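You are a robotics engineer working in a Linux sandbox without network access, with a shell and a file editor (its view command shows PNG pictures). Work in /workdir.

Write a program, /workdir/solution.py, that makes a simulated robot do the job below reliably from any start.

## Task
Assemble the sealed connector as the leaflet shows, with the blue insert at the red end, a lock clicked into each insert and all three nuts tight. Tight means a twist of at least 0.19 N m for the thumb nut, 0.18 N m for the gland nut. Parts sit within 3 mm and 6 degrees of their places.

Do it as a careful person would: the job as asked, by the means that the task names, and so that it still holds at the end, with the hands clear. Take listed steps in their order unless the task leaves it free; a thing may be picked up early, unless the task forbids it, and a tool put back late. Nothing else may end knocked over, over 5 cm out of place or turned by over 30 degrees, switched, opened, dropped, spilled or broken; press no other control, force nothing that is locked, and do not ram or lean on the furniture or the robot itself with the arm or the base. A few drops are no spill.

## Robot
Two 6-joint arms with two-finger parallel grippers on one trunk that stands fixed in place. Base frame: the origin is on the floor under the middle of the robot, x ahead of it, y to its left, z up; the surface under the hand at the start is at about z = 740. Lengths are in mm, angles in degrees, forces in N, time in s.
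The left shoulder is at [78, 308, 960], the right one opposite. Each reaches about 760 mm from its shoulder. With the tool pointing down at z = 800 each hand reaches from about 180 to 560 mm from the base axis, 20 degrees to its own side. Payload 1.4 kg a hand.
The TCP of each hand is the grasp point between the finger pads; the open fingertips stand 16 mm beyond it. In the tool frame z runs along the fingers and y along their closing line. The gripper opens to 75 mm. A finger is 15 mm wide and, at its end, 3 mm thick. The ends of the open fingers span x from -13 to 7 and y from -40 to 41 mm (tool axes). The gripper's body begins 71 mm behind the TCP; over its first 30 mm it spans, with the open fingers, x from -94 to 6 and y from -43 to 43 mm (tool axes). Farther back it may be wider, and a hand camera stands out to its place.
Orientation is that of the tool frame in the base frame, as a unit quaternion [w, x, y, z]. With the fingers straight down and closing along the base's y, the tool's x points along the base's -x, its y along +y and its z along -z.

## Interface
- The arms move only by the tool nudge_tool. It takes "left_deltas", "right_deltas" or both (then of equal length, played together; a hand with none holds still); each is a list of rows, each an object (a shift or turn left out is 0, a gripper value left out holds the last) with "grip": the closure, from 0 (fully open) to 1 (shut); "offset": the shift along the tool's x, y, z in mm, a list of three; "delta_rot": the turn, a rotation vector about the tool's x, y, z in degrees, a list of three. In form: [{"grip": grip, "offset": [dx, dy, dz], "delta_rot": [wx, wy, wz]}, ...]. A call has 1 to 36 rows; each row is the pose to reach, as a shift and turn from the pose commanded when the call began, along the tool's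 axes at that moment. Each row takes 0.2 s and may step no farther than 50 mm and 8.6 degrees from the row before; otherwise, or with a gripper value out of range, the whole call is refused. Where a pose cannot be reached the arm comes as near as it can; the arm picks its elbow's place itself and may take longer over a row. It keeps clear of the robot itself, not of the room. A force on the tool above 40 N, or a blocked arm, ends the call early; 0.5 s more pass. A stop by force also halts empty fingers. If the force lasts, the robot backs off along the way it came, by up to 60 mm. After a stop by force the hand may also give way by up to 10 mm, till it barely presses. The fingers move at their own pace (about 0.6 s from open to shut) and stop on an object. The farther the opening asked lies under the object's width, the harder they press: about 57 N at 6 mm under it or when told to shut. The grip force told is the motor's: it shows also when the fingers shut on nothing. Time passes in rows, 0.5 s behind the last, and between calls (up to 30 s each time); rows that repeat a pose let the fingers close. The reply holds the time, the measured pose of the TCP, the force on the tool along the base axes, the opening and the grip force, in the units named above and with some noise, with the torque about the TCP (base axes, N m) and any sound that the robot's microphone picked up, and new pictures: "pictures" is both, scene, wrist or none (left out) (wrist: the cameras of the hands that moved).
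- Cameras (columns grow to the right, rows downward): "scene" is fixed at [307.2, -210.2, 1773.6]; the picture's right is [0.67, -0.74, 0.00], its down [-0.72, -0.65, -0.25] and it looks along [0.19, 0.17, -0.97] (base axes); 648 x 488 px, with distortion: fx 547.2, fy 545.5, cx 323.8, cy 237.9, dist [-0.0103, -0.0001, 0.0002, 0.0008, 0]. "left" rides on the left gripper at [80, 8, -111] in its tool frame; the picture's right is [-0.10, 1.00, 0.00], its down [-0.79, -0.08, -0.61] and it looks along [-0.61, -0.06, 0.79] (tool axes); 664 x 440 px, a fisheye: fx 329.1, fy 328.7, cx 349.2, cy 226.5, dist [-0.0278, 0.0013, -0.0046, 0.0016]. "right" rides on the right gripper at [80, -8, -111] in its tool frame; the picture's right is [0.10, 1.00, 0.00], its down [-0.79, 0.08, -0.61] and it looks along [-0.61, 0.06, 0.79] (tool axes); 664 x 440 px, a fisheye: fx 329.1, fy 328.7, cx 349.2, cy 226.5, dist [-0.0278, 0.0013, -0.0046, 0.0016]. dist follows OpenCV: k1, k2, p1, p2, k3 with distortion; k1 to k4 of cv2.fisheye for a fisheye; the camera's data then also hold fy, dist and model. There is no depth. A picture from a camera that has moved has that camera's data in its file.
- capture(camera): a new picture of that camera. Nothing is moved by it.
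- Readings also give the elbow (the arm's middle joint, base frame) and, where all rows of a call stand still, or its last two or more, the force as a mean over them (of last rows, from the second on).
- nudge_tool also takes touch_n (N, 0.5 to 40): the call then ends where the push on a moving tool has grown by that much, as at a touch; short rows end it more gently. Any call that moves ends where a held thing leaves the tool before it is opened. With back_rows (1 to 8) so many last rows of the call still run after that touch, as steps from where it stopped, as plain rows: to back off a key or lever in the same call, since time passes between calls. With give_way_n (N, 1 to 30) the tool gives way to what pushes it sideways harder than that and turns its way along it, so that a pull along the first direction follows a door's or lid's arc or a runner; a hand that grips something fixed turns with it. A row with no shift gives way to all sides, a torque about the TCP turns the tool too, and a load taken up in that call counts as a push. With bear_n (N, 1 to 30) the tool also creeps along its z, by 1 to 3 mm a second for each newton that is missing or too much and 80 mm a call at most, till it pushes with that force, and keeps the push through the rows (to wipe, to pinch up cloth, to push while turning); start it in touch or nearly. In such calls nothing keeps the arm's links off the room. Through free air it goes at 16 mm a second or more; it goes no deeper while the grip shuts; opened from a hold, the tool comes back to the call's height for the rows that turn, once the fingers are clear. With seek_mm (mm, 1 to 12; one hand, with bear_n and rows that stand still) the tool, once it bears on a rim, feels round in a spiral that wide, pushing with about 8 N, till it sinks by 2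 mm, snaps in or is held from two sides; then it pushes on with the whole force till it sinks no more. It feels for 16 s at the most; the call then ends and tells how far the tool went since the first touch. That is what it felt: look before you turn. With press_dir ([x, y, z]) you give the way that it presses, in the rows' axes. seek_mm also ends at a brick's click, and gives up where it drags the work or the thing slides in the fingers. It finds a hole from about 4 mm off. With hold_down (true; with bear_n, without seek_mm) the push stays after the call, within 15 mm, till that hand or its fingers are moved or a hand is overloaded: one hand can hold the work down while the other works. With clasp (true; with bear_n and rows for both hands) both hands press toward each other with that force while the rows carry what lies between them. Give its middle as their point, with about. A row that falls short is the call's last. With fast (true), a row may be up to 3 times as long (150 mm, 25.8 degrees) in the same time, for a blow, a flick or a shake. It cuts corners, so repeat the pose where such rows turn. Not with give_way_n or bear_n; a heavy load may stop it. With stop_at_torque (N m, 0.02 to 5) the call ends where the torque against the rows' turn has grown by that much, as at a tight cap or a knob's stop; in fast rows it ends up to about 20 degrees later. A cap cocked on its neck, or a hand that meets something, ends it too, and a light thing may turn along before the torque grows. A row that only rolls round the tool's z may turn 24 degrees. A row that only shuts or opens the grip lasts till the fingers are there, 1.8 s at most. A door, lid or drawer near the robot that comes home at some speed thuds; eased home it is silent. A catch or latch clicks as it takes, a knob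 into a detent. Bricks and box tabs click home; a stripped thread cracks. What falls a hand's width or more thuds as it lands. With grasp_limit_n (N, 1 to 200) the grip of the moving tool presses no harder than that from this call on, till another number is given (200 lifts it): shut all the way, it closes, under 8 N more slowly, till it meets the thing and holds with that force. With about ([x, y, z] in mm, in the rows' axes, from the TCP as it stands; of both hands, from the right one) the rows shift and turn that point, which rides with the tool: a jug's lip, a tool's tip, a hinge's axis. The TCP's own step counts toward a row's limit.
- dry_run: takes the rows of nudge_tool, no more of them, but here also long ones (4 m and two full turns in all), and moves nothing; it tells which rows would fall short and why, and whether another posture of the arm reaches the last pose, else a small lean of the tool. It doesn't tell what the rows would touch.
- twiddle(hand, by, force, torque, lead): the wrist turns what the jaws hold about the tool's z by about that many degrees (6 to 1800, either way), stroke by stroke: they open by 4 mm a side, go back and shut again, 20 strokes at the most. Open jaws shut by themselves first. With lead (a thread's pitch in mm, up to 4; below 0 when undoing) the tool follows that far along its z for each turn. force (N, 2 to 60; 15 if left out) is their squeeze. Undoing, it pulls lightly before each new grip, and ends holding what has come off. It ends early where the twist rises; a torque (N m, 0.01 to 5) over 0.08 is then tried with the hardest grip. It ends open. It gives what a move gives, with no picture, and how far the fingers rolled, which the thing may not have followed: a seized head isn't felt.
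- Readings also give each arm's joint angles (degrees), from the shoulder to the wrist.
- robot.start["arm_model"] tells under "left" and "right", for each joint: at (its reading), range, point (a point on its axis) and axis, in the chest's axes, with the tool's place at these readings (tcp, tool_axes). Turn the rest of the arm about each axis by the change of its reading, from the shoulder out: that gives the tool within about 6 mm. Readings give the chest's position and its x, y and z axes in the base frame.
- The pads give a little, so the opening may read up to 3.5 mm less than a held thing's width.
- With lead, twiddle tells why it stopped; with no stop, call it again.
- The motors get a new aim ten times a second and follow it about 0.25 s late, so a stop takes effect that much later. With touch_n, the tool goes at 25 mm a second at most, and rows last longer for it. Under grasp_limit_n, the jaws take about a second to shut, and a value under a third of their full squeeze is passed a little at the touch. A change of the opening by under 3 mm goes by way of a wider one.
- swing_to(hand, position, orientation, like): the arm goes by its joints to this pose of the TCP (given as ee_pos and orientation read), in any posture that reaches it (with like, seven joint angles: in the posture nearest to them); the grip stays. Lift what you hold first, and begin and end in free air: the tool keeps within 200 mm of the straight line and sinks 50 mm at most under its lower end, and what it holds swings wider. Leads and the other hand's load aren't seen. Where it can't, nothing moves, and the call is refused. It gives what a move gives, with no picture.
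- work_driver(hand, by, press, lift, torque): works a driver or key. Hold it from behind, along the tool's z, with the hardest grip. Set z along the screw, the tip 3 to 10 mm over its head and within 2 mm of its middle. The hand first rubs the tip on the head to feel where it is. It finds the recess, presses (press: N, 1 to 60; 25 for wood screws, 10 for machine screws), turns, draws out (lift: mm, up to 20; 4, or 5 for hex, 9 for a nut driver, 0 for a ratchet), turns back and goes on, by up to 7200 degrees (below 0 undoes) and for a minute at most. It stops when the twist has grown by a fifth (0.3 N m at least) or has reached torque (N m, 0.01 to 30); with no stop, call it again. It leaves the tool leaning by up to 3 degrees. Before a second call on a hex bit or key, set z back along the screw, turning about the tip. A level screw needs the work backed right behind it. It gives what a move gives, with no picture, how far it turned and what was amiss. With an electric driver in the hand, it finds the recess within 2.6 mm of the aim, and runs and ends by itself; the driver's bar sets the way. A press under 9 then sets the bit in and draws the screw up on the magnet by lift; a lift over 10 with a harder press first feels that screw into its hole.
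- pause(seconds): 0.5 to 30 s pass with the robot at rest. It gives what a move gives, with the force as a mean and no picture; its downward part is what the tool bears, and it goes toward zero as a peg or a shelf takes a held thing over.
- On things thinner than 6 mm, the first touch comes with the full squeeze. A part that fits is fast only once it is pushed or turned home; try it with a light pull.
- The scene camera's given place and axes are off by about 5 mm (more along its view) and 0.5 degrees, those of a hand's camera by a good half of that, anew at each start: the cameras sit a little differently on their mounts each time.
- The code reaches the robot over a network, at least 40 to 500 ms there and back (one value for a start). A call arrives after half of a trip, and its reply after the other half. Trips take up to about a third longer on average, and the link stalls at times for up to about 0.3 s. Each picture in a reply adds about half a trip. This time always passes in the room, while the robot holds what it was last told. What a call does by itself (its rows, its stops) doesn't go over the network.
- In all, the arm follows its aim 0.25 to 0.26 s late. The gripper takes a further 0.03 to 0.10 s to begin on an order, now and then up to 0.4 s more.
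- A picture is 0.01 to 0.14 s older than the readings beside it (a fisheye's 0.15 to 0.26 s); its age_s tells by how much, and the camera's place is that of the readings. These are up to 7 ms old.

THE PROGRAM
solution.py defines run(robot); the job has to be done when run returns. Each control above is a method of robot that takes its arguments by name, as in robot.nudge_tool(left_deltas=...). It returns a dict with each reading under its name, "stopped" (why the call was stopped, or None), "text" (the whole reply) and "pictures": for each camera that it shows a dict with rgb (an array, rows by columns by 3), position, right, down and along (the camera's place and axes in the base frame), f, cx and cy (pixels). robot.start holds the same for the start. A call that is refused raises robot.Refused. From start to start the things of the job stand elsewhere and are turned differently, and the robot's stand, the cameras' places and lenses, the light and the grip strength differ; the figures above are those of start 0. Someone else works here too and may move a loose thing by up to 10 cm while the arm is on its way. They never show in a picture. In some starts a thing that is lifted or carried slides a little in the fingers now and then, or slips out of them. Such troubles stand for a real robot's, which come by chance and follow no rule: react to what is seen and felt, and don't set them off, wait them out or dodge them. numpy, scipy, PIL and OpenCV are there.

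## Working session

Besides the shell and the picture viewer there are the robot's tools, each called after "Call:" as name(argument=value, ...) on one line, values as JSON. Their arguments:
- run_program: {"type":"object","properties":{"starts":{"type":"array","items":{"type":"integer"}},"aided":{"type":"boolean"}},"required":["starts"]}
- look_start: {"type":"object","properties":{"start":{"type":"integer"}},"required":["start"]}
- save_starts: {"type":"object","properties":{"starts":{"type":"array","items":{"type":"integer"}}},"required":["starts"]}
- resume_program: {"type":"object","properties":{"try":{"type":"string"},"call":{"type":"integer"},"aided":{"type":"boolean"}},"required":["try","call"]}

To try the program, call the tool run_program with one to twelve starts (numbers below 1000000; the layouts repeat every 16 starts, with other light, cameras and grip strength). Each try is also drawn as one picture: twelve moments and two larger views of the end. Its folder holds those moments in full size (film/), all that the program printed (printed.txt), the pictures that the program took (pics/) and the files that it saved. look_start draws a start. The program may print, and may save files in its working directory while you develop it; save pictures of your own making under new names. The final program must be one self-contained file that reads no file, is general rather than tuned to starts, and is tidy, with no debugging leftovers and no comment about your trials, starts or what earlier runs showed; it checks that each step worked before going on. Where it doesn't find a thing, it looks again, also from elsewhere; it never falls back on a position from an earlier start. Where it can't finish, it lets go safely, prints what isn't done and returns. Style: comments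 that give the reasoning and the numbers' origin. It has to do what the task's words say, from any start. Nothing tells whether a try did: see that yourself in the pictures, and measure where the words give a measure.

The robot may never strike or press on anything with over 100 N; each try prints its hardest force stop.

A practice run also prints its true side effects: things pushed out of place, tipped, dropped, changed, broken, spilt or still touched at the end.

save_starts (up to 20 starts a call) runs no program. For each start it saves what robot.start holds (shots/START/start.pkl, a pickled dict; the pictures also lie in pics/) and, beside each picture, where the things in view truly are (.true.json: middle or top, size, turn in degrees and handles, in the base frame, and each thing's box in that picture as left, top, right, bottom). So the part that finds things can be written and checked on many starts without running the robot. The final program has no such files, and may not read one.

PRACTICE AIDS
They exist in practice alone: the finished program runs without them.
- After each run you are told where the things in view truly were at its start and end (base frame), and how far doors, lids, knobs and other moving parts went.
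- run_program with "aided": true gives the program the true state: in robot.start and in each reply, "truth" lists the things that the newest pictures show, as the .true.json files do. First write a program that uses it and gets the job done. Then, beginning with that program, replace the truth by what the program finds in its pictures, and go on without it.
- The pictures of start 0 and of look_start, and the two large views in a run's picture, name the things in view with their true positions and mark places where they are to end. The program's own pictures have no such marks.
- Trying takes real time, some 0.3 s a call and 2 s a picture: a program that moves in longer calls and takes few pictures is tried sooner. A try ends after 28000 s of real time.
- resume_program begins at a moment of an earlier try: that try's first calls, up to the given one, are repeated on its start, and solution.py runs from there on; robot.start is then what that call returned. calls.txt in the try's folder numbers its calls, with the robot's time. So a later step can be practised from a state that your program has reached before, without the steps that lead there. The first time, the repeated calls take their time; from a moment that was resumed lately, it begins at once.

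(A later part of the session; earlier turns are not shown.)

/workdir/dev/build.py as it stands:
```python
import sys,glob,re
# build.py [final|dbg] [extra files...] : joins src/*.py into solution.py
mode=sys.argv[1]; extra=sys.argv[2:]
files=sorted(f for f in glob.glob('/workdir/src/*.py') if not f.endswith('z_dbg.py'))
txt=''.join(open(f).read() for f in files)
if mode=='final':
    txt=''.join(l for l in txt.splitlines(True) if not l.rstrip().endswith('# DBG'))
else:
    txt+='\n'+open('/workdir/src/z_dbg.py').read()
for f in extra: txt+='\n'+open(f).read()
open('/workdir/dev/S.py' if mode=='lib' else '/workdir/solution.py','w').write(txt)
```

```bash
cd /workdir/dev; export OMP_NUM_THREADS=1; python build.py lib; (timeout 200 python smoke.py 1 3 2>&1 | tail -15) & (timeout 200 python smoke.py 2 8 2>&1 | tail -15); wait; python build.py final; sed -n 1,520p /workdir/solution.py
```

```text
fit the lock: smoke
fit the gasket: the gasket stands 4 mm too high
tighten the thumb nut: the thumb nut does not get tight at its seat
tighten the thumb nut: the thumb nut does not get tight at its seat
tighten the thumb nut: the thumb nut does not get tight at its seat
tighten the thumb nut: the thumb nut does not get tight at its seat
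tighten the thumb nut: the thumb nut does not get tight at its seat
tighten the thumb nut: smoke
tighten the gland nut: the gland nut does not get tight at its seat
tighten the gland nut: smoke
[] 850
fit the yellow insert: the yellow insert stands 4 mm too high
fit the lock: smoke
fit the thumb nut: the thumb nut is upside down
tighten the thumb nut: smoke
tighten the thumb nut: the thumb nut does not get tight at its seat
tighten the thumb nut: the thumb nut does not get tight at its seat
tighten the thumb nut: the thumb nut does not get tight at its seat
fit the gland nut: the gland nut stands 9 mm too high
[] 647
import collections
import contextlib
import copy
import functools
import itertools
import math

import cv2
import numpy as np
from scipy.optimize import least_squares
from scipy.spatial import ConvexHull

TABLE = 740.0   # height of the work surface in the base frame, from the task


class Setback(Exception):
    """A step did not work; the job looks again and tries once more."""


# ---------------------------------------------------------------- geometry
# Poses are 4 x 4 matrices; lengths are in mm and angles in degrees.

def rot(*vector):
    return cv2.Rodrigues(np.radians(np.array(vector, float).ravel()))[0]


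def rotvec(R):
    """The rotation vector of R, by way of the quaternion, which stays exact near a half turn."""
    (a, b, c), (d, e, f), (g, h, i) = R[:3, :3]
    K = np.array([[1 + a + e + i, h - f, c - g, d - b], [h - f, 1 + a - e - i, b + d, c + g],
                  [c - g, b + d, 1 - a + e - i, f + h], [d - b, c + g, f + h, 1 - a - e + i]])
    q = K[K.diagonal().argmax()]
    q = q if q[0] >= 0 else -q
    size = norm(q[1:])
    return q[1:] * (math.degrees(2 * math.atan2(size, q[0])) / max(size, 1e-12))


def norm(v):
    return math.sqrt(float(np.dot(v, v)))


def frame(R=None, p=(0, 0, 0)):
    T = np.eye(4)
    if R is not None:
        T[:3, :3] = R
    T[:3, 3] = p
    return T


def shift(x, y, z):
    return frame(None, (x, y, z))


def turn(x, y, z):
    return frame(rot(x, y, z))


def inv(T):
    return frame(T[:3, :3].T, -T[:3, :3].T @ T[:3, 3])


def apply(T, points):
    return np.asarray(points, float) @ T[:3, :3].T + T[:3, 3]


def twist(x):
    return frame(rot(x[3:]), x[:3])


def untwist(T):
    return np.r_[T[:3, 3], rotvec(T)]


def gap(A, B):
    """Distance and angle between two poses."""
    return norm(A[:3, 3] - B[:3, 3]), norm(rotvec(A[:3, :3].T @ B[:3, :3]))


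def between(A, B, share):
    R = A[:3, :3] @ rot(share * rotvec(A[:3, :3].T @ B[:3, :3]))
    return frame(R, A[:3, 3] + share * (B[:3, 3] - A[:3, 3]))


def raised(T, height):
    return shift(0, 0, height) @ T


def on_table(x, y, yaw):
    return frame(rot(0, 0, yaw), (x, y, TABLE))


def heading(T):
    return math.degrees(math.atan2(T[1, 0], T[0, 0]))


def lean(T):
    return math.degrees(math.acos(min(1.0, max(-1.0, T[2, 2]))))


def quarters(T):
    """0 for a part that stands, 1 for one that lies, 2 for one that is upside down."""
    return round(lean(T) / 90)


def downward(yaw, pitch=0.0, roll=0.0):
    """Tool orientation with the fingers down; a positive pitch points them away from the camera."""
    return rot(0, 0, yaw) @ rot(0, -pitch, 0) @ rot(roll, 0, 0) @ np.diag([-1.0, 1.0, -1.0])


# ---------------------------------------------------------------- arms
# Link lengths, worked out from robot.start["arm_model"]: first axis to shoulder, upper arm,
# forearm, wrist link, and the TCP as seen from where the last two axes cross.
SHOULDER, UPPER_ARM, FOREARM, WRIST = 20.0, 264.0, 252.3, 74.0
TCP_OFFSET = np.array([44.0, 0.0, 166.3])
ELBOW_ZERO = 13.76   # the elbow's reading with the arm straight
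JOINTS = [0, 1, 3, 4, 5, 6]   # the third of the seven readings is a dummy
# What dry_run keeps the hand out of: the front (x) and top (z) of the robot's stand, and the
# radius of an arm's own foot.
STAND, COLUMN = (168.0, 880.0), 70.0


class Arm:
    """One arm. Its poses are true ones: the readings, corrected by the errors that calibration finds.

    errors: six joint offsets, a shift of the whole arm, and a twist of the hand on its wrist.
    mount: the camera's pose in the hand.
    """

    def __init__(self, robot, side):
        self.robot, self.side = robot, side
        self.sign = 1 if side == "right" else -1
        model = robot.start["arm_model"][side]
        self.base = np.array(robot.start["chest position"]) + [*model["point"][0][:2], 0.0]
        self.low, self.high = np.array(model["range"])[JOINTS].T
        self.clicks, self.table_colour = 0, None
        self.correct(np.zeros(15))
        self.read(robot.start)
        self.aim = self.reading
        self.mount = inv(self.reading) @ camera_frame(robot.start["pictures"][side])

    def correct(self, errors):
        self.errors = errors
        self.before, self.after = shift(*errors[6:9]), twist(errors[9:])
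        self.undo = inv(self.before), inv(self.after)

    def forward(self, q):
        s = self.sign
        T = frame(rot(0, 0, s * q[0]), self.base) @ frame(rot(0, q[1], 0), (SHOULDER, 0, 0))
        T = T @ frame(rot(0, q[2] - ELBOW_ZERO, 0), (0, 0, UPPER_ARM))
        T = T @ frame(rot(0, q[3] + ELBOW_ZERO, 0), (0, 0, FOREARM))
        T = T @ frame(rot(s * (q[4] - 90), 0, 0), (0, 0, WRIST))
        return T @ turn(0, 0, s * q[5]) @ frame(None, TCP_OFFSET)

    def inverse(self, T):
        """Joint angles for a tool pose (elbow up), and how much farther the arm could stretch."""
        wx, wy, wz = T[:3, 3] - T[:3, :3] @ TCP_OFFSET - self.base
        (xx, _, zx), (xy, _, zy), (xz, _, zz) = T[:3, :3].tolist()
        swing = math.atan2(wy, wx)
        c, s = math.cos(swing), math.sin(swing)
        out = math.asin(max(-1.0, min(1.0, zy * c - zx * s)))
        link = math.atan2(zx * c + zy * s, zz) % math.tau
        r = math.hypot(wx, wy) - SHOULDER - WRIST * math.sin(link)
        h = wz - WRIST * math.cos(link)
        span = math.hypot(r, h)
        cosine = (span ** 2 - UPPER_ARM ** 2 - FOREARM ** 2) / (2 * UPPER_ARM * FOREARM)
        bend = math.acos(max(-1.0, min(1.0, cosine)))
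        upper = math.atan2(r, h) - math.atan2(FOREARM * math.sin(bend),
                                              UPPER_ARM + FOREARM * math.cos(bend))
        roll = math.atan2((xy * c - xx * s) / max(math.cos(out), 1e-6),
                          (xx * c + xy * s) * math.cos(link) - xz * math.sin(link))
        q = np.degrees([self.sign * swing, upper, bend, link - upper - bend,
                        math.pi / 2 - self.sign * out, self.sign * roll])
        return q + [0, 0, ELBOW_ZERO, -ELBOW_ZERO, 0, 0], UPPER_ARM + FOREARM - span

    def place_of(self, q):
        """Where the hand truly is when the motors read q."""
        return self.before @ self.forward(q + self.errors[:6]) @ self.after

    def joints(self, T):
        q, stretch = self.inverse(self.undo[0] @ T @ self.undo[1])
        return q - self.errors[:6], stretch

    def slack(self, T):
        """Least room left at T: mm of stretch or to the robot, degrees to a joint's end."""
        q, stretch = self.joints(T)
        slack = min(stretch, (q - self.low).min(), (self.high - q).min())
        if T[0, 3] > 400:
            return slack
        x, y, z = apply(T, HAND_BULK).T
        return min(slack, np.maximum(x - STAND[0], z - STAND[1]).min(),
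                   np.hypot(x - self.base[0], y - self.base[1]).min() - COLUMN)

    def within_reach(self, T):
        """T or a pose near it: drawn in where the arm is too short, and off the joints' ends."""
        while self.joints(T)[1] < 2 and norm((self.base - T[:3, 3])[:2]) > 250:
            T = shift(*(self.base - T[:3, 3]) * [0.01, 0.01, 0]) @ T
        return self.place_of(np.clip(self.joints(T)[0], self.low + 2, self.high - 2))

    def true_pose(self, reading):
        return self.place_of(self.inverse(reading)[0])

    def as_read(self, T):
        return self.forward(self.joints(T)[0])

    @property
    def pose(self):
        return self.true_pose(self.reading)

    def read(self, reply):
        w, x, y, z = reply[self.side + "_orientation"]
        size = math.sqrt(x * x + y * y + z * z)
        R = rot(np.array([x, y, z]) / size * math.degrees(2 * math.atan2(size, w)))
        self.reading = frame(R, reply[self.side + "_ee_pos"])
        self.opening = reply[self.side + "_grip_width"]
        self.force = np.array(reply.get(self.side + "_mean force", reply[self.side + "_wrist_force"]))
        self.torque = reply[self.side + "_ft_torque"][2]
        heard = "".join(line for line in reply["text"].splitlines() if line.startswith("heard"))
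        self.clicks += heard.count("snap") - heard.count("pop")   # a lock takes, or comes undone
        self.reply = reply

    def send(self, poses, opening=None, look=False, wait=0, **options):
        """Play true poses as rows, the fingers moving after wait of them. Returns whether all were played."""
        rows = []
        for T in poses:
            step = untwist(inv(self.aim) @ self.as_read(T))
            rows.append({"offset": step[:3].tolist(), "delta_rot": step[3:].tolist()})
            if opening is not None and len(rows) > wait:
                rows[-1]["grip"] = float(np.clip(1 - opening / FULL_OPENING, 0, 1))
        if look:
            options["pictures"] = "wrist"
        self.read(self.robot.nudge_tool(**{self.side + "_deltas": rows}, **options))
        whole = not self.reply["stopped"] and "out of reach" not in self.reply["text"]
        self.aim = self.as_read(poses[-1]) if whole else self.reading
        return whole

    def follow(self, poses, opening=None, look=False, wait=0, **options):
        """Like send, for any number of poses. A picture lags by up to 0.26 s, so rest before it."""
        poses = list(poses) + [poses[-1]] * look
        while len(poses) > 18:   # 18 rows of 8 degrees stay under a half turn
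            if not self.send(poses[:18], opening, False, wait, **options):
                return False
            poses, wait = poses[18:], 0
        return self.send(poses, opening, look, wait, **options)

    def line(self, T, pace=25.0, rest=0, **options):
        """Straight to T, by at most pace mm a row.

        Rows count from the last command, which friction and load keep a little off the hand.
        Counting from the reading instead carries that gap along, and so cancels it.
        """
        self.aim, start = self.reading, self.pose
        distance, angle = gap(start, T)
        count = max(1, math.ceil(max(distance / pace, angle / 7.0)))
        return self.follow([between(start, T, (i + 1) / count) for i in range(count)] + [T] * rest,
                           **options)

    def arc(self, A, B, pace=40.0):
        """Poses from A to B along a straight line in the joints, which is in reach throughout."""
        a, b = self.joints(A)[0], self.joints(B)[0]
        for count in itertools.count(max(1, math.ceil(gap(A, B)[0] / pace))):
            poses = [self.place_of(a + (b - a) * i / count) for i in range(count + 1)]
            steps = np.array([gap(P, Q) for P, Q in zip(poses, poses[1:])])
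            if (steps.max(0) <= (pace, 8.0)).all():
                return poses[1:]

    def stay(self, rows=1, **options):
        self.aim = self.reading
        return self.send([self.pose] * rows, **options)

    def seek(self, width):
        """Bear on a rim, feel round for the hole and sink into it."""
        down = (inv(self.reading) @ self.as_read(raised(self.pose, -10)))[:3, 3]
        self.stay(2, bear_n=8, seek_mm=width, press_dir=(down / norm(down)).tolist())
        self.aim = self.reading

    def picture(self):
        """What the hand's camera sees now: from the last reply if that holds it, else taken anew."""
        data = self.reply["pictures"].get(self.side) if self.reply is not self.robot.start else None
        if data is None:
            data = self.robot.capture(camera=self.side)["pictures"][self.side]
        view = View(data, self)
        return view


# ---------------------------------------------------------------- shapes

class Shape:
    """A rigid thing: convex solids that hide and collide, and the edges that a camera sees of it.

    solids: (planes, corners); points and tangents: samples along the edges;
    rounds: (pose, radius, height) of cylinders, whose outline depends on the view.
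    """

    def __init__(self, solids=(), points=np.zeros((0, 3)), tangents=np.zeros((0, 3)), rounds=()):
        self.solids, self.points, self.tangents = list(solids), points, tangents
        self.rounds = list(rounds)

    def __add__(self, other):
        return Shape(self.solids + other.solids, np.vstack([self.points, other.points]),
                     np.vstack([self.tangents, other.tangents]), self.rounds + other.rounds)

    def at(self, T):
        solids = [(planes @ inv(T), apply(T, corners)) for planes, corners in self.solids]
        return Shape(solids, apply(T, self.points), self.tangents @ T[:3, :3].T,
                     [(T @ C, radius, height) for C, radius, height in self.rounds])

    def body(self):
        return Shape(self.solids)

    @property
    def corners(self):
        return np.vstack([corners for _, corners in self.solids])

    def hides(self, points, eye, margin=-0.12):
        """Which points cannot be seen from eye. A negative margin keeps the shape's own edges."""
        hidden = np.zeros(len(points), bool)
        for planes, _ in self.solids:
            near = points @ planes[:, :3].T + (planes[:, 3] - margin)
            far = planes[:, :3] @ eye + (planes[:, 3] - margin)
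            cross = near / (near - far + 1e-12)
            enter = np.where(near > 0, np.where(far > 0, 2.0, cross), 0.0).max(1)
            leave = np.where((near <= 0) & (far > 0), cross, 1.0).min(1)
            hidden |= enter < leave
        return hidden

    def edges(self, eye):
        """Points and tangents of the edges that show from eye."""
        points, tangents = [self.points], [self.tangents]
        for C, radius, height in self.rounds:
            x, y, _ = apply(inv(C), eye)
            if math.hypot(x, y) > radius:
                half = math.acos(radius / math.hypot(x, y))
                for angle in math.atan2(y, x) + np.array([-half, half]):
                    foot = radius * np.array([math.cos(angle), math.sin(angle), 0.0])
                    side = path([foot, foot + [0, 0, height]]).at(C)
                    points.append(side.points)
                    tangents.append(side.tangents)
        points, tangents = np.vstack(points), np.vstack(tangents)
        seen = ~self.hides(points, eye)
        return points[seen], tangents[seen]

    def distance(self, points):
        """How far each point lies outside (a lower bound); negative inside."""
        far = np.full(len(points), np.inf)
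        for planes, _ in self.solids:
            far = np.minimum(far, (points @ planes[:, :3].T + planes[:, 3]).max(1))
        return far

    def skin(self, spacing):
        """Points all over the solids' faces."""
        points = []
        for _, corners in self.solids:
            for a, b, c in corners[ConvexHull(corners).simplices]:
                count = math.ceil(max(norm(b - a), norm(c - a), norm(c - b)) / spacing)
                points += [a + ((b - a) * i + (c - a) * j) / count
                           for i in range(count + 1) for j in range(count + 1 - i)]
        points = np.reshape(points, (-1, 3))
        return points[np.unique((points / (0.6 * spacing)).round(), axis=0, return_index=True)[1]]


def path(corners, closed=False, spacing=1.6):
    """Edges from corner to corner. Long ones are sampled more thinly, so that no edge rules."""
    corners = np.array(corners, float)
    points, tangents = [], []
    for a, b in zip(corners, np.roll(corners, -1, 0) if closed else corners[1:]):
        length = norm(b - a)
        count = max(1, round(min(length / spacing, 12 + length / (4 * spacing))))
        points.append(a + (np.arange(count)[:, None] + 0.5) / count * (b - a))
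        tangents.append(np.tile((b - a) / length, (count, 1)))
    return Shape((), np.vstack(points), np.vstack(tangents))


def oblong(x, y, z):
    return [(-x, -y, z), (x, -y, z), (x, y, z), (-x, y, z)]


def hole(x, y, z):
    return path(oblong(x, y, z), closed=True)


def ring(radius, z):
    angles = np.linspace(0, math.tau, max(12, round(3.5 * radius)), endpoint=False)
    c, s = np.cos(angles), np.sin(angles)
    return Shape((), np.c_[radius * c, radius * s, 0 * c + z], np.c_[-s, c, 0 * c])


def solid(corners):
    corners = np.array(corners, float)
    return Shape([(np.unique(ConvexHull(corners).equations.round(6), axis=0), corners)])


def block(x, y, low, high, foot=True):
    """A box of half widths x and y between two heights."""
    bottom, top = oblong(x, y, low), oblong(x, y, high)
    shape = solid(bottom + top) + path(top, closed=True)
    for a, b in zip(bottom, top):
        shape += path([a, b])
    return shape + path(bottom, closed=True) if foot else shape


def drum(radius, low, high, rims=True):
    angles = np.linspace(0, math.tau, 16, endpoint=False)
    shape = solid([(radius * math.cos(a), radius * math.sin(a), z) for a in angles for z in (low, high)])
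    shape += Shape(rounds=[(shift(0, 0, low), radius, height := high - low)])
    return shape + ring(radius, low) + ring(radius, low + height) if rims else shape


def row_of(shape, places):
    return sum((shape.at(shift(x, 0, 0)) for x in places), Shape())


# The hand in its tool frame, from the task's figures and from the fingers' outline in pictures.
FULL_OPENING = 75.0
PAD = np.array([1.0, 0.0, 10.0])   # middle of the fingers' ends, 6 mm from the tip and from either side


def fingers(opening):
    """Each finger is a triangular plate that thickens from 2.5 mm at its tip to 24 mm at its root."""
    return sum((shape.at(shift(0, side * opening / 2, 0)) for side, shape in FINGER.items()), Shape())


FINGER = {side: solid([(x, side * y, z) for z, back, thick in ((16, -5, 2.5), (-8, -29, 7.5))
                       for x in (7, back) for y in (0, thick)])
          + solid([(x, side * y, z) for z, back, thick in ((-8, -29, 7.5), (-46, -68, 24), (-71, -90, 24))
                   for x in (7, back) for y in (0, thick)]) for side in (-1, 1)}
PALM = solid([(x, y, z) for x in (-94, 7) for y in (-43, 43) for z in (-58, -101)])
CAMERA = solid([(x, y, z) for x in (7, 94) for y in (-22, 22) for z in (-97, -130)])
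HAND_BULK = np.vstack([(PALM + CAMERA).skin(30), fingers(FULL_OPENING).corners])


# What the camera sees of the fully open fingers: outer edge, back edge, inner edge of the tip, tip.
FINGER_OUTLINE = sum((path([(x, side * y, z) for x, y, z in edge], spacing=spacing) for side in (-1, 1)
                      for edge, spacing in (([(6.5, 41.4, 14), (6.5, 45.1, -7)], 1.6),
                                            ([(6.5, 46.9, -13), (6.5, 58.15, -40)], 1.6),
                                            ([(-9.5, 37.8, 12), (-45.5, 40.55, -24)], 1.6),
                                            ([(-3.5, 37.75, 16), (4.5, 37.7, 16)], 1.6),
                                            ([(7.1, 38.1, 16), (7.1, 39.5, 16)], 0.3))), Shape())


class Kind:
    """A kind of part. Its frame has the origin in the middle of its underside and z up.

    tint: log of red and of blue over green, as against the table, or GREY.
    holds: (yaw of the closing line from the y axis, width, place of the pads).
    floor: how low the fingers may reach on it, so that they clear what it is fitted to.
    turns: the turns about z that leave it the same.
    tumbles: the turns from upright that it can rest in; usual: how many rests need no fall.
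    perch: how high it may stand on a holder.
    """

    def __init__(self, name, shape, tint, holds, floor, turns=(0, 180), tumbles=(), usual=1, perch=0):
        self.name, self.shape, self.tint, self.holds = name, shape, tint, holds
        self.floor, self.turns, self.usual, self.perch = floor, turns, usual, perch
        self.size, self.middle = np.ptp(shape.corners, axis=0), shape.corners.mean(0)
        self.middle[2] = self.size[2] / 2
        self.tread = Shape(shape.solids).skin(max(6, self.size.max() / 12))
        self.rests = [np.eye(4)]
        for T in (turn(*angles) for angles in tumbles):
            corners = apply(T, shape.corners)
            self.rests.append(shift(*-apply(T, self.middle)[:2], -corners[:, 2].min()) @ T)

    @property
    def tints(self):
        return [GREY, STEEL] if self.tint is STEEL else [self.tint]


# The parts' measures come from fitting these shapes to close pictures of them.
POCKETS = (-36.0, -12.0, 12.0, 36.0)   # along the shell's x, from the red end
STUDS = (-64.0, 64.0)
DECK, COLLAR, STUD_TOP = 16.0, 26.0, 80.5   # heights on the shell
ROUND = range(0, 360, 15)
FLAT_SIDE, NARROW_SIDE, HEAD = TUMBLES = (0, 90, 0), (90, 0, 0), (0, 180, 0)
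RED, GREY, STEEL, BARE, MIXED = (1.02, -0.02), "grey or white", "steel", "bare table", "anything but table"

SHELL = Kind("shell",
             block(88, 28, 0, 2, foot=False) + block(76, 27, 2, DECK, foot=False)
             + row_of(path([(0, -27, 2), (0, 27, 2)]), (-76, 76))
             + block(49, 18.45, DECK, COLLAR) + row_of(hole(9.68, 15.18, COLLAR), POCKETS)
             + row_of(drum(2.85, DECK + 2, STUD_TOP, rims=False) + ring(2.85, STUD_TOP), STUDS),
             GREY, [(0, 56, (x, 0, 10)) for x in (0, -7, 7)] + [(90, 4.6, (0, 0, 22))], 4.5, turns=(0,))
INSERTS = [Kind(colour + " insert", block(9.42, 14.89, 2.6, 36.1) + hole(2.7, 10, 36.1)
                + solid(oblong(7.5, 13, 0) + oblong(9.3, 14.8, 2.6)), tint,
                [(0, 30, (0, 0, 30)), (90, 19, (0, 0, 30))], 25, tumbles=TUMBLES)
           for colour, tint in (("blue", (-0.53, 0.62)), ("white", GREY),   # the leaflet's order
                                ("green", (-0.69, -0.47)), ("yellow", (0.11, -1.19)))]
LOCK = Kind("lock", block(3.6, 11.76, 10.5, 20) + block(2.4, 9.7, 2.4, 11, foot=False)
            + drum(2.4, -9.7, 9.7, rims=False).at(shift(0, 0, 2.4) @ turn(90, 0, 0)), RED,
            [(0, 24, (0, 0, 16)), (90, 8, (0, 0, 16))], 11.5, tumbles=TUMBLES, usual=2, perch=7)
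GASKET = Kind("gasket",
              row_of(solid(oblong(12.55, 25.95, 0) + oblong(12.55, 25.95, 4.55)), (-62.35, 62.35))
              + sum((solid(oblong(74.9, 3.32, 0) + oblong(74.9, 3.32, 4.55)).at(shift(0, y, 0))
                     for y in (-22.63, 22.63)), Shape())
              + sum((hole(74.9, 25.95, z) + hole(49.8, 19.3, z) for z in (0, 4.55)), Shape())
              + row_of(hole(3.7, 3.7, 4.55), STUDS), (0.55, -0.52),
              [(0, 52, (x, 0, 0)) for x in (0, -20, 20)], 0.7, perch=12)
HOOD = Kind("hood", block(74.8, 25.85, 0, 45.3) + row_of(hole(3.5, 3.5, 45.3), STUDS)
            + drum(11, 45.3, 56.5) + ring(7.4, 56.5), GREY,
            [(0, 52, (0, 0, 30))] + [(yaw, 22, (0, 0, 54)) for yaw in (45, 90, 135)], 15,
            tumbles=[NARROW_SIDE])
THUMB_NUT = Kind("thumb nut", drum(7, 0, 4, rims=False) + drum(12.95, 4, 13.9) + ring(2.95, 13.9), STEEL,
                 [(yaw, 26, (0, 0, 7)) for yaw in ROUND[:12]], 2.5, ROUND, [HEAD, FLAT_SIDE])
GLAND_NUT = Kind("gland nut", ring(11.5, 0) + drum(17, 0, 12.3) + drum(15.45, 12.3, 17.8) + ring(5.65, 17.8),
                 GREY, [(yaw, 34, (0, 0, 7)) for yaw in ROUND[:12]], 2.5, ROUND, [HEAD, FLAT_SIDE])

# The job in the leaflet's order: each kind with its seat on the shell. All seats are measured.
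PLUGS = ([(kind, shift(x, 0, 6)) for kind, x in zip(INSERTS, POCKETS)]
         + [(LOCK, shift(x, 0, 31.5)) for x in POCKETS])
COVERS = [(GASKET, shift(0, 0, DECK)), (HOOD, shift(0, 0, DECK + GASKET.size[2]))]
NUTS = [(THUMB_NUT, shift(x, 0, 67)) for x in STUDS] + [(GLAND_NUT, shift(0, 0, 67))]
STEPS = PLUGS + COVERS + NUTS

# ---------------------------------------------------------------- seeing

def camera_frame(data):
    u, _, v = np.linalg.svd(np.array([data["right"], data["down"], data["along"]], float).T)
    return frame(u @ v, data["position"])


def lookup(image, uv):
    uv = np.ascontiguousarray(uv, np.float32)
```

```bash
cd /workdir; sed -n 520,1000p solution.py
```

```text
    uv = np.ascontiguousarray(uv, np.float32)
    flat = uv.reshape(-1, uv.shape[-2], 2) if uv.ndim > 2 else uv[None]
    values = cv2.remap(image, flat, None, cv2.INTER_LINEAR, borderMode=cv2.BORDER_REPLICATE)
    return values.reshape(uv.shape[:-1] + image.shape[2:])


def disc(radius):
    return cv2.getStructuringElement(cv2.MORPH_ELLIPSE, (2 * radius + 1,) * 2)


def fleeting(method):
    """A property that is large but quickly made anew, and so is kept for the last few pictures only."""
    return property(functools.lru_cache(4)(method))


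class View:
    """A picture of a hand's fisheye camera, with the place that it was taken from."""

    def __init__(self, data, arm):
        self.data, self.arm, self.reading = data, arm, arm.reading
        self.opening, self.load = arm.opening, Shape()
        self.focal = np.array([data["f"], data["fy"]])
        self.centre = np.array([data["cx"], data["cy"]])
        self.lens = np.r_[1.0, data["dist"]][::-1]
        self.size = np.array(data["rgb"].shape[1::-1])
        self.play = np.zeros(6)   # what the arm's error model leaves unexplained in this one view
        self.place()

    def place(self):
        self.hand = self.arm.true_pose(self.reading) @ twist(self.play)
        self.camera = self.hand @ self.arm.mount
        self.eye = self.camera[:3, 3]
        self.gripper = (fingers(self.opening) + PALM + self.load).at(self.hand)

    def project(self, points):
        local = (points - self.eye) @ self.camera[:3, :3]
        r = np.hypot(local[..., 0], local[..., 1]) + 1e-9
        angle = np.minimum(np.arctan2(r, local[..., 2]), 1.5)
        bent = angle * np.polyval(self.lens, angle * angle)
        return local[..., :2] * (bent / r)[..., None] * self.focal + self.centre

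    def rays(self, uv):
        m = (np.asarray(uv, float) - self.centre) / self.focal
        bent = np.hypot(m[..., 0], m[..., 1]) + 1e-9
        angle = bent
        for _ in range(4):
            angle = bent / np.polyval(self.lens, angle * angle)
        local = np.concatenate([m * (np.sin(angle) / bent)[..., None], np.cos(angle)[..., None]], -1)
        return local @ self.camera[:3, :3].T

    def on_plane(self, uv, z):
        rays = self.rays(uv)
        return self.eye + rays * ((z - self.eye[2]) / np.minimum(rays[..., 2:], -0.05))

    def framed(self, uv, border=3):
        """Inside the picture and inside the lens's circle, which is about 345 px in radius."""
        inside = (uv > border).all(-1) & (uv < self.size - 1 - border).all(-1)
        return inside & (np.linalg.norm(uv - self.centre, axis=-1) < 335)

    def shows(self, points, others=Shape(), margin=1.0):
        seen = self.framed(self.project(points)) & ~self.gripper.hides(points, self.eye, margin)
        return seen & ~others.hides(points, self.eye, 0.5)

    def cover(self, shape, margin=0):
        """The pixels that a shape fills. The lens bends edges, so points along them are drawn too."""
        mask = np.zeros(self.size[::-1], np.uint8)
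        for _, corners in shape.solids:
            points = [corners + share * (corners[:, None] - corners) for share in (0.25, 0.5)]
            uv = self.project(np.reshape(points, (-1, 3)))
            cv2.fillConvexPoly(mask, cv2.convexHull((uv * 16).astype(np.int32)), 1, shift=4)
        return cv2.dilate(mask, disc(margin)) > 0

    def blind(self):
        return self.cover(self.gripper, 4) | ~self.framed(self.pixels)

    @property
    def pixels(self):
        return np.dstack(np.meshgrid(*map(np.arange, self.size)))

    @fleeting
    def image(self):
        return cv2.GaussianBlur(self.data["rgb"].astype(np.float32), (0, 0), 0.7)

    @fleeting
    def light(self):
        """Log of each colour's brightness, as against the lit table."""
        return np.log((cv2.GaussianBlur(self.image, (0, 0), 0.9) + 8) / (self.arm.table_colour + 8))

    def lit(self):
        return self.light[..., 1] > SHADE

    def tints(self):
        """Log of red and of blue over green, as against the table near by: free of cast and shade.

        Each pass takes in more of the table, whose tint drifts smoothly, but crosses no step in tint.
        """
        tints = (self.light[..., ::2] - self.light[..., 1:2]).astype(np.float32)
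        plain = self.lit & (np.abs(tints.sum(2)) < 0.15) & ~self.blind
        for limit in (0.05, 0.05, 0.04, 0.04, 0.03):
            table = np.float32(plain & (np.abs(cv2.blur(tints, (5, 5)) @ [-1, 1]) < limit))[..., None]
            share = cv2.blur(table, (121, 121))[..., None]
            tints -= cv2.blur(tints * table, (121, 121)) / (share + 0.02)
        return tints

    def coloured(self, tint):
        """How much each pixel looks like a thing of that tint, from 0 to 1."""
        blue, plain = self.tints @ [-1, 1], np.abs(self.tints.sum(2)) < 0.3
        if tint is GREY:   # grey and white are bluer than the table by 0.05 to 0.3, blue is by 1.1
            return np.float32(np.clip(blue / 0.04 - 0.6, 0, 1) * (plain & (blue < 0.6)))
        if tint is STEEL:   # it may mirror the table's tint, but is lighter or darker by an eighth
            green = self.data["rgb"][..., 1].copy()
            odd = np.abs(np.log((self.image[..., 1] + 8) / (cv2.medianBlur(green, 51) + 8.0))) > 0.12
            return np.maximum(self.coloured(GREY), np.float32(plain & odd))
        if tint is BARE:   # shade next to red or brown things is warmer by up to 0.2
            return np.float32(plain & (blue > -0.2) & (blue < 0.045) & self.lit)
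        if tint is MIXED:
            return 1 - self.coloured(BARE)
        along = self.tints @ tint / norm(tint)
        across = np.abs(self.tints @ (tint[1], -tint[0])) / norm(tint)
        return ((along > 0.55 * norm(tint)) & (across < 0.33 * along)).astype(np.float32)

    def normals(self, points, tangents):
        uv = self.project(points)
        along = self.project(points + 0.1 * tangents) - uv
        along /= np.linalg.norm(along, axis=-1, keepdims=True) + 1e-12
        return uv, along[..., ::-1] * [1, -1]

    def find_edges(self, uv, normals, window):
        """For each point, how far along its normal the likeliest edge lies (px), and its contrast."""
        steps = np.arange(-window - 1, window + 1.01, 0.5)
        along = normals[:, ::-1] * [1, -1]
        strip = sum(lookup(self.image, (uv + side * along)[:, None] + steps[:, None] * normals[:, None])
                    for side in (-1.3, 0.0, 1.3)) / 3
        slope = np.linalg.norm(strip[:, 2:] - strip[:, :-2], axis=2)
        contrast = slope / np.sqrt(strip[:, 1:-1].mean(2) + 10)   # grain grows with the root of the light
        steps = steps[2:-2]
        peak = (slope[:, 1:-1] >= slope[:, :-2]) & (slope[:, 1:-1] > slope[:, 2:])
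        merit = peak * np.minimum(contrast[:, 1:-1], 1.5) * np.exp(-0.5 * (steps / (0.6 * window)) ** 2)
        best, rows = merit.argmax(1), np.arange(len(uv))
        a, b, c = (slope[rows, best + i] for i in range(3))
        offset = steps[best] + np.clip(0.25 * (a - c) / np.minimum(a - 2 * b + c, -1e-6), -0.5, 0.5)
        return offset, contrast[rows, best + 1] * peak[rows, best]

    @fleeting
    def crests(self):
        """The picture's edges, thinned and made alike in strength, as vectors at twice their angle.

        Doubling the angle drops the sign of the contrast, which depends on what lies behind a part.
        """
        gx, gy = (cv2.Sobel(self.image, -1, *order) / 8 for order in ((1, 0), (0, 1)))
        field = np.dstack([(gx * gx - gy * gy).sum(2), 2 * (gx * gy).sum(2)])
        size, angle = cv2.cartToPolar(field[..., 0], field[..., 1])
        pixels, normal = self.pixels, np.dstack([np.cos(angle / 2), np.sin(angle / 2)])
        crest = (size >= lookup(size, pixels + normal)) & (size >= lookup(size, pixels - normal))
        trust = np.clip(np.sqrt(size / (self.image.mean(2) + 10)) / FAINT - 0.8, 0, 1) * crest
        return 3 * cv2.GaussianBlur(field * (trust / (size + 1e-6))[..., None], (0, 0), 1.2)

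    def votes(self, shape, pose, moves, others=Shape()):
        """About what share of a shape's edges lies on the picture's, for each shift of its pose."""
        points, tangents = shape.edges(apply(inv(pose), self.eye))
        points, tangents = apply(pose, points), tangents @ pose[:3, :3].T
        seen = np.flatnonzero(self.shows(points, others))
        seen = seen[::1 + len(seen) // 150]
        if len(seen) < 8:
            return np.zeros(len(moves))
        c, s = self.normals(points[seen], tangents[seen])[1].T
        found = lookup(self.crests, self.project(points[seen] + moves[:, None]))
        return (found[..., 0] * (c * c - s * s) + found[..., 1] * 2 * c * s).mean(1)


FAINT = 0.25   # the least contrast that stands out of the grain
SHADE = -1.0   # log of the brightness of the table's deepest shade


class Fit:
    """The pose at which a shape's edges lie on those of one or more pictures.

    spread: how far the pose may lie from prior (mm and degrees, along and about axes).
    score: the share of the visible edges that was found; seen: how many points were visible.
    """

    def __init__(self, views, shape, pose, spread, prior=None, axes=np.eye(3), others=Shape(),
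                 windows=(5, 3.5, 2.5, 2, 1.5), margin=1.0):
        prior = pose if prior is None else prior
        stiff = np.diag(1 / np.array(spread, float) ** 2)
        pivot = shape.corners.mean(0) if shape.solids else shape.points.mean(0)
        for window in windows:
            centre = apply(pose, pivot)
            rows, misses, strength = [np.zeros((0, 6))], [np.zeros(0)], [np.zeros(0)]
            for view in views:
                points, tangents = shape.edges(apply(inv(pose), view.eye))
                points, tangents = apply(pose, points), tangents @ pose[:3, :3].T
                seen = view.shows(points, others, margin) if margin else view.framed(view.project(points))
                if not seen.any():
                    continue
                points = points[seen]
                uv, normals = view.normals(points, tangents[seen])
                slope = np.stack([((view.project(points + 0.05 * axis) - uv) * normals).sum(1) / 0.05
                                  for axis in axes.T], 1)
                rows.append(np.c_[slope, np.radians(np.cross((points - centre) @ axes, slope))])
                miss, contrast = view.find_edges(uv, normals, window)
                misses.append(miss)
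                strength.append(contrast)
            J, miss, contrast = np.vstack(rows), np.concatenate(misses), np.concatenate(strength)
            back = np.r_[(apply(prior, pivot) - centre) @ axes,
                         rotvec(prior[:3, :3] @ pose[:3, :3].T) @ axes]
            # Neighbouring samples err together, so each counts as if it were good to 1 px only.
            trust = np.clip(contrast / FAINT - 0.8, 0, 1)
            step = np.zeros(6)
            for _ in range(5):
                weight = trust / (1 + ((miss - J @ step) / (0.3 * window)) ** 2)
                self.information = J.T @ (J * weight[:, None])
                step = np.linalg.solve(self.information + stiff, J.T @ (weight * miss) + stiff @ back)
            pose = shift(*centre + axes @ step[:3]) @ frame(rot(axes @ step[3:])) @ shift(*-centre) @ pose
        self.pose, self.pivot, self.seen = pose, pivot, len(miss)
        self.pull = J.T @ (weight * (miss - J @ step))
        self.score = float((trust * (np.abs(miss - J @ step) < 0.8)).sum()) / max(self.seen, 12)
        self.doubt = np.sqrt(np.linalg.inv(self.information + stiff).diagonal())


def lattice(reach, step, axes=np.eye(3)):
    """Shifts on a grid, as far as reach along each of the axes."""
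    ticks = [np.arange(-(limit // step), limit // step + 1) * step for limit in reach]
    return np.array(list(itertools.product(*ticks))) @ axes.T


def likeliest(view, shape, poses, moves, others=Shape(), count=4):
    """The few best of all the poses under all the shifts, no two of them alike."""
    votes = np.array([view.votes(shape, pose, moves, others) for pose in poses])
    corners, chosen = shape.corners, []
    for index in np.argsort(-votes, axis=None)[:40 * count]:
        pose = shift(*moves[index % len(moves)]) @ poses[index // len(moves)]
        uv = view.project(apply(pose, corners))
        if all(np.linalg.norm(uv - other, axis=1).mean() > 3.5 for _, other in chosen):
            chosen.append((pose, uv))
            if len(chosen) == count:
                break
    return [pose for pose, _ in chosen]


def locate(view, shape, prior, spread, axes=np.eye(3), others=Shape()):
    """Like Fit, but searching first: a fit alone can settle on the far side of a thin wall.

    The search leaves range and tilt to the fit, so a poor result is searched from once more.
    """
    spread, pose, best = np.array(spread, float), prior, None
    for _ in range(3):
        centre = apply(pose, shape.corners.mean(0))
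        step = norm(centre - view.eye) / 150   # about 2 px
        notch = math.degrees(3 * step / np.ptp(shape.corners, axis=0).max())
        wide = spread[3:] == spread[3:].max()
        poses = [shift(*centre) @ turn(*angles) @ shift(*-centre) @ pose
                 for angles in lattice(2 * spread[3:] * wide, notch, axes)]
        sight = np.abs((centre - view.eye) @ axes)   # a shift along the line of sight hardly shows
        moves = lattice(2.5 * spread[:3] * (sight < sight.max()), step, axes)
        fit = max((Fit([view], shape, guess, spread, prior, axes, others)
                   for guess in likeliest(view, shape, poses, moves, others)), key=lambda fit: fit.score)
        if best and fit.score < best.score + 0.03:
            return max(best, fit, key=lambda fit: fit.score)
        best, pose = fit, fit.pose
        if not 0.33 < fit.score < 0.78:
            break
    return best


# ---------------------------------------------------------------- calibration
# How large each of an arm's errors tends to be: the wrist joints carry the task's "2 to 6 degrees".
ERROR_SPREAD = np.array([0.7, 0.8, 0.8, 3.5, 1.5, 2.5] + [12.0] * 3 + [1.5] * 3 + [0.2] * 3)
PLAY_SPREAD = np.array([0.7] * 3 + [0.15] * 3)
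FLAT = np.array([300, 300, 0.2, 0.1, 0.1, 90])   # a thing on the table can only slide and turn


def find_mount(arm, views):
    """The camera sits up to 7 mm off its given place; the outline of the open fingers shows where."""
    for view in views:
        view.camera, view.eye = arm.mount, arm.mount[:3, 3]
    spread, home = [4, 4, 4, 0.3, 0.3, 0.3], np.eye(4)
    trials = [Fit(views[:2], FINGER_OUTLINE, shift(*start), spread, home, windows=(9, 6, 4, 2), margin=0)
              for start in lattice((5, 5, 5), 5)]
    best = max(trials, key=lambda fit: fit.score).pose
    fit = Fit(views, FINGER_OUTLINE, best, spread, home, windows=(3, 2, 1.5), margin=0)
    arm.mount = inv(fit.pose) @ arm.mount
    for view in views:
        view.place()


class Sighting:
    """What one picture says about a part, in the camera's frame so that it outlasts a calibration."""

    def __init__(self, view, part, fit):
        axes = np.kron(np.eye(2), view.camera[:3, :3])
        self.view, self.part, self.pivot = view, part, fit.pivot
        self.pose = inv(view.camera) @ fit.pose
        self.information, self.pull = axes.T @ fit.information @ axes, axes.T @ fit.pull

    def miss(self):
        pose = inv(self.view.camera) @ self.part.pose
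        return np.r_[apply(pose, self.pivot) - apply(self.pose, self.pivot),
                     rotvec(pose[:3, :3] @ self.pose[:3, :3].T)]


def leverage(view):
    """How the hand shifts (at the base's origin) and turns with each error of the arm and the play."""
    arm, errors, columns = view.arm, view.arm.errors, []
    q = arm.inverse(view.reading)[0]
    for change in np.eye(21) * 1e-3:
        arm.correct(errors + change[:15])
        columns.append(untwist(arm.place_of(q) @ twist(view.play + change[15:]) @ inv(view.hand)) * 1e3)
    arm.correct(errors)
    return np.array(columns).T


def calibrate(arms, pictures, sightings, rounds=5):
    """Bundle adjustment of the arms' errors, each view's play and the poses of parts on the table."""
    views = list(dict.fromkeys(s.view for s in sightings))
    pivots = {s.part: s.pivot for s in sightings}
    unknown = {**dict.fromkeys(arms, ERROR_SPREAD), **dict.fromkeys(views, PLAY_SPREAD),
               **dict.fromkeys(pivots, FLAT)}
    ends = np.cumsum([len(spread) for spread in unknown.values()])
    index = {key: np.arange(end - len(unknown[key]), end) for key, end in zip(unknown, ends)}
    stiff = 1 / np.concatenate(list(unknown.values())) ** 2
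    for count in range(rounds):
        drift = [np.r_[0, 0, part.pose[2, 3] - TABLE, np.degrees(np.cross([0, 0, 1], part.pose[:3, 2]))]
                 for part in pivots]
        H = np.diag(stiff)
        b = -stiff * np.concatenate([arm.errors for arm in arms] + [view.play for view in views] + drift)
        levers = {view: leverage(view) for view in views}
        for s in sightings:
            lever, miss = levers[s.view], s.miss()
            swing = np.radians(np.cross(lever[3:].T, apply(s.part.pose, s.pivot))).T
            J = np.kron(np.eye(2), s.view.camera[:3, :3].T) @ np.c_[-np.r_[lever[:3] + swing, lever[3:]], np.eye(6)]
            # A false sighting loses its say; one that misses by 1 px all over counts half.
            weight = 0.5 / (1 + (count > 0) * (miss @ s.information @ miss) / 60)
            at = np.r_[index[s.view.arm], index[s.view], index[s.part]]
            H[np.ix_(at, at)] += weight * J.T @ s.information @ J
            b[at] += weight * J.T @ (s.pull - s.information @ miss)
        step = np.linalg.solve(H, b)
        for arm in arms:
            arm.correct(arm.errors + step[index[arm]])
        for view in views:
            view.play = view.play + step[index[view]]
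        for view in pictures:
            view.place()
        for part, pivot in pivots.items():
            centre = apply(part.pose, pivot)
            part.pose = shift(*centre) @ twist(step[index[part]]) @ shift(*-centre) @ part.pose


# ---------------------------------------------------------------- finding
# The table within the arms' reach, as a grid of cells.
CORNER, CELL, CELLS = np.array([130.0, -560.0]), 2.0, (330, 560)
GROUND = np.dstack([*(np.indices(CELLS) * CELL + CORNER[:, None, None]), np.full(CELLS, TABLE)])
# Merits: other things stay under the first, a part taken the wrong way up mostly under the
# second in a close picture, and always under the third.
SURE, CLEAR, CERTAIN = 0.55, 0.72, 0.85


class Part:
    def __init__(self, kind, pose):
        self.kind, self.pose, self.doubted = kind, pose, False

    @property
    def shape(self):
        return self.kind.shape.at(self.pose)

    @property
    def lowest(self):
        return apply(self.pose, self.kind.shape.corners)[:, 2].min()

    @property
    def middle(self):
        return apply(self.pose, self.kind.middle)


def together(parts):
    return sum((part.shape.body() for part in parts), Shape())


def room(blocked):
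    """For each cell, the distance to the nearest blocked one."""
    return cv2.distanceTransform((~blocked).astype(np.uint8), cv2.DIST_L2, 5) * CELL


def table_colour(views):
    """Most of what lies between the two arms is bare table; the brighter half of it is the lit part."""
    points = GROUND[85:235:5, 180:380:5].reshape(-1, 3)
    colours = np.vstack([lookup(view.image, view.project(points))[view.shows(points)] for view in views])
    return np.median(colours[colours[:, 1] >= np.median(colours[:, 1])], 0)


def stain(views, tint, height, others):
    """For each cell, the share of the pictures that show that tint at that height over it."""
    total, weight = np.zeros(CELLS), np.full(CELLS, 1e-9)
    for view in views:
        image = np.where(view.blind | view.cover(others, 2), np.nan, view.coloured(tint))
        values = lookup(image.astype(np.float32), view.project(GROUND + [0, 0, height]))
        near = np.isfinite(values) / np.square(GROUND - view.eye).sum(2)
        total, weight = total + near * np.nan_to_num(values), weight + near
    return (total / weight).astype(np.float32)


def table_top(views):
    """The cells of the table, which stands square to the robot.

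    Only near by are its edges set off against the floor; the wall farther out has its colour.
    """
    def span(shares):   # the stretch that holds most above a share of one third
        total = np.r_[0, np.cumsum(shares - 1 / 3)]
        end = np.argmax(total - np.minimum.accumulate(total))
        return slice(np.argmin(total[:end + 1]), end)

    bare, top = stain(views, BARE, 0, Shape())[:185] > 0.7, np.zeros(CELLS, bool)
    top[span(bare[:, 180:330].mean(1)).start:, span(bare[70:].mean(0))] = True
    return room(~top) > 8   # nothing would stay on the very edge


def patches(plan, top, shape, count):
    """The poses on the table at which a shape's footprint best matches the patches of a plan."""
    reach = math.ceil(np.abs(shape.corners[:, :2]).max() * 1.2 / CELL) + 5
    best, yaws = np.zeros(CELLS, np.float32), np.zeros(CELLS)
    for yaw in range(0, 180, 5 if reach > 30 else 30):
        tread = np.zeros((2 * reach + 1,) * 2, np.uint8)
        for _, corners in shape.at(turn(0, 0, yaw)).solids:
            outline = ((corners[:, 1::-1] / CELL + reach) * 16).astype(np.int32)
            cv2.fillConvexPoly(tread, cv2.convexHull(outline), 1, shift=4)
        border = cv2.dilate(tread, disc(4)) - tread
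        match = top * cv2.filter2D(plan, -1, tread / tread.sum() - 0.8 * border / border.sum())
        best, yaws = np.maximum(best, match), np.where(match > best, yaw, yaws)
    poses = []
    while len(poses) < count and best.max() > 0.15:
        i, j = np.unravel_index(best.argmax(), CELLS)
        poses.append(on_table(*GROUND[i, j, :2], yaws[i, j]))
        cv2.circle(best, (int(j), int(i)), 2 * reach // 3, 0, -1)
    return poses


def overlap(view, kind, pose, others):
    """How well a part at that pose fills the patch of its colour there, from 0 to 1."""
    shape, seen = kind.shape.at(pose), ~(view.blind | view.cover(others, 2))
    inside = view.cover(shape) & seen
    border = view.cover(shape, 6) & ~view.cover(shape, 2) & seen
    return max(colour[inside].sum() / max(inside.sum(), 1) - colour[border].sum() / max(border.sum(), 1)
               for colour in map(view.coloured, kind.tints))


def examine(view, kind, guess, others, doubt=3.0, turned=False):
    """The best fit of a part near guess, and its merit. turned: the guess at its heading is poor."""
    large, lies = kind.size.max() > 60, quarters(guess) == 1
    tilt = 6 if kind.perch and large else doubt / 4   # the gasket may lie aslant on its holder
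    yaw = 0.1 if kind.turns == ROUND and not lies else 45 if turned and not large else 3 + 2 * turned
    slide = doubt * (1 + 1.5 * (large and turned))
    spread = [slide, slide, doubt + kind.perch / 2 * turned, tilt, tilt, yaw]
    middle = shift(*apply(guess, kind.middle))
    fits = [locate(view, kind.shape, middle @ turn(0, 0, flip) @ inv(middle) @ guess, spread, others=others)
            for flip in ((0, 180) if turned and (lies or kind.tint is MIXED) else (0,))]
    # Colour tells nothing of steel that mirrors the hand close by, nor of a part in front of others.
    backed = others.hides(apply(guess, [kind.middle]), 2 * apply(guess, kind.middle) - view.eye)[0]
    trust = 1 if (kind.tint is STEEL or backed) and not turned else 0.4
    return max(((fit.score * min(1, trust + overlap(view, kind, fit.pose, others)), fit.pose) for fit in fits),
               key=lambda pair: pair[0])


def triangulate(kind, trials):
    """One pose from several (merit, pose, view): each is good to 1.5 mm across its ray, 8 along it."""
    trials = sorted(trials, key=lambda trial: -trial[0])
    pose, weights, pull = trials[0][1], np.zeros((3, 3)), np.zeros(3)
    for merit, other, view in trials:
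        middle = apply(other, kind.middle)
        ray = (middle - view.eye) / norm(middle - view.eye)
        if merit > trials[0][0] - 0.25 and norm(middle - apply(pose, kind.middle)) < 15:
            weight = np.eye(3) / 1.5 ** 2 - np.outer(ray, ray) * (1 / 1.5 ** 2 - 1 / 8 ** 2)
            weights, pull = weights + weight, pull + weight @ middle
    return shift(*np.linalg.solve(weights, pull) - apply(pose, kind.middle)) @ pose


def clearest(views, shape, others):
    """The pictures that show most of a shape, the one that shows it largest first."""
    corners = shape.corners
```

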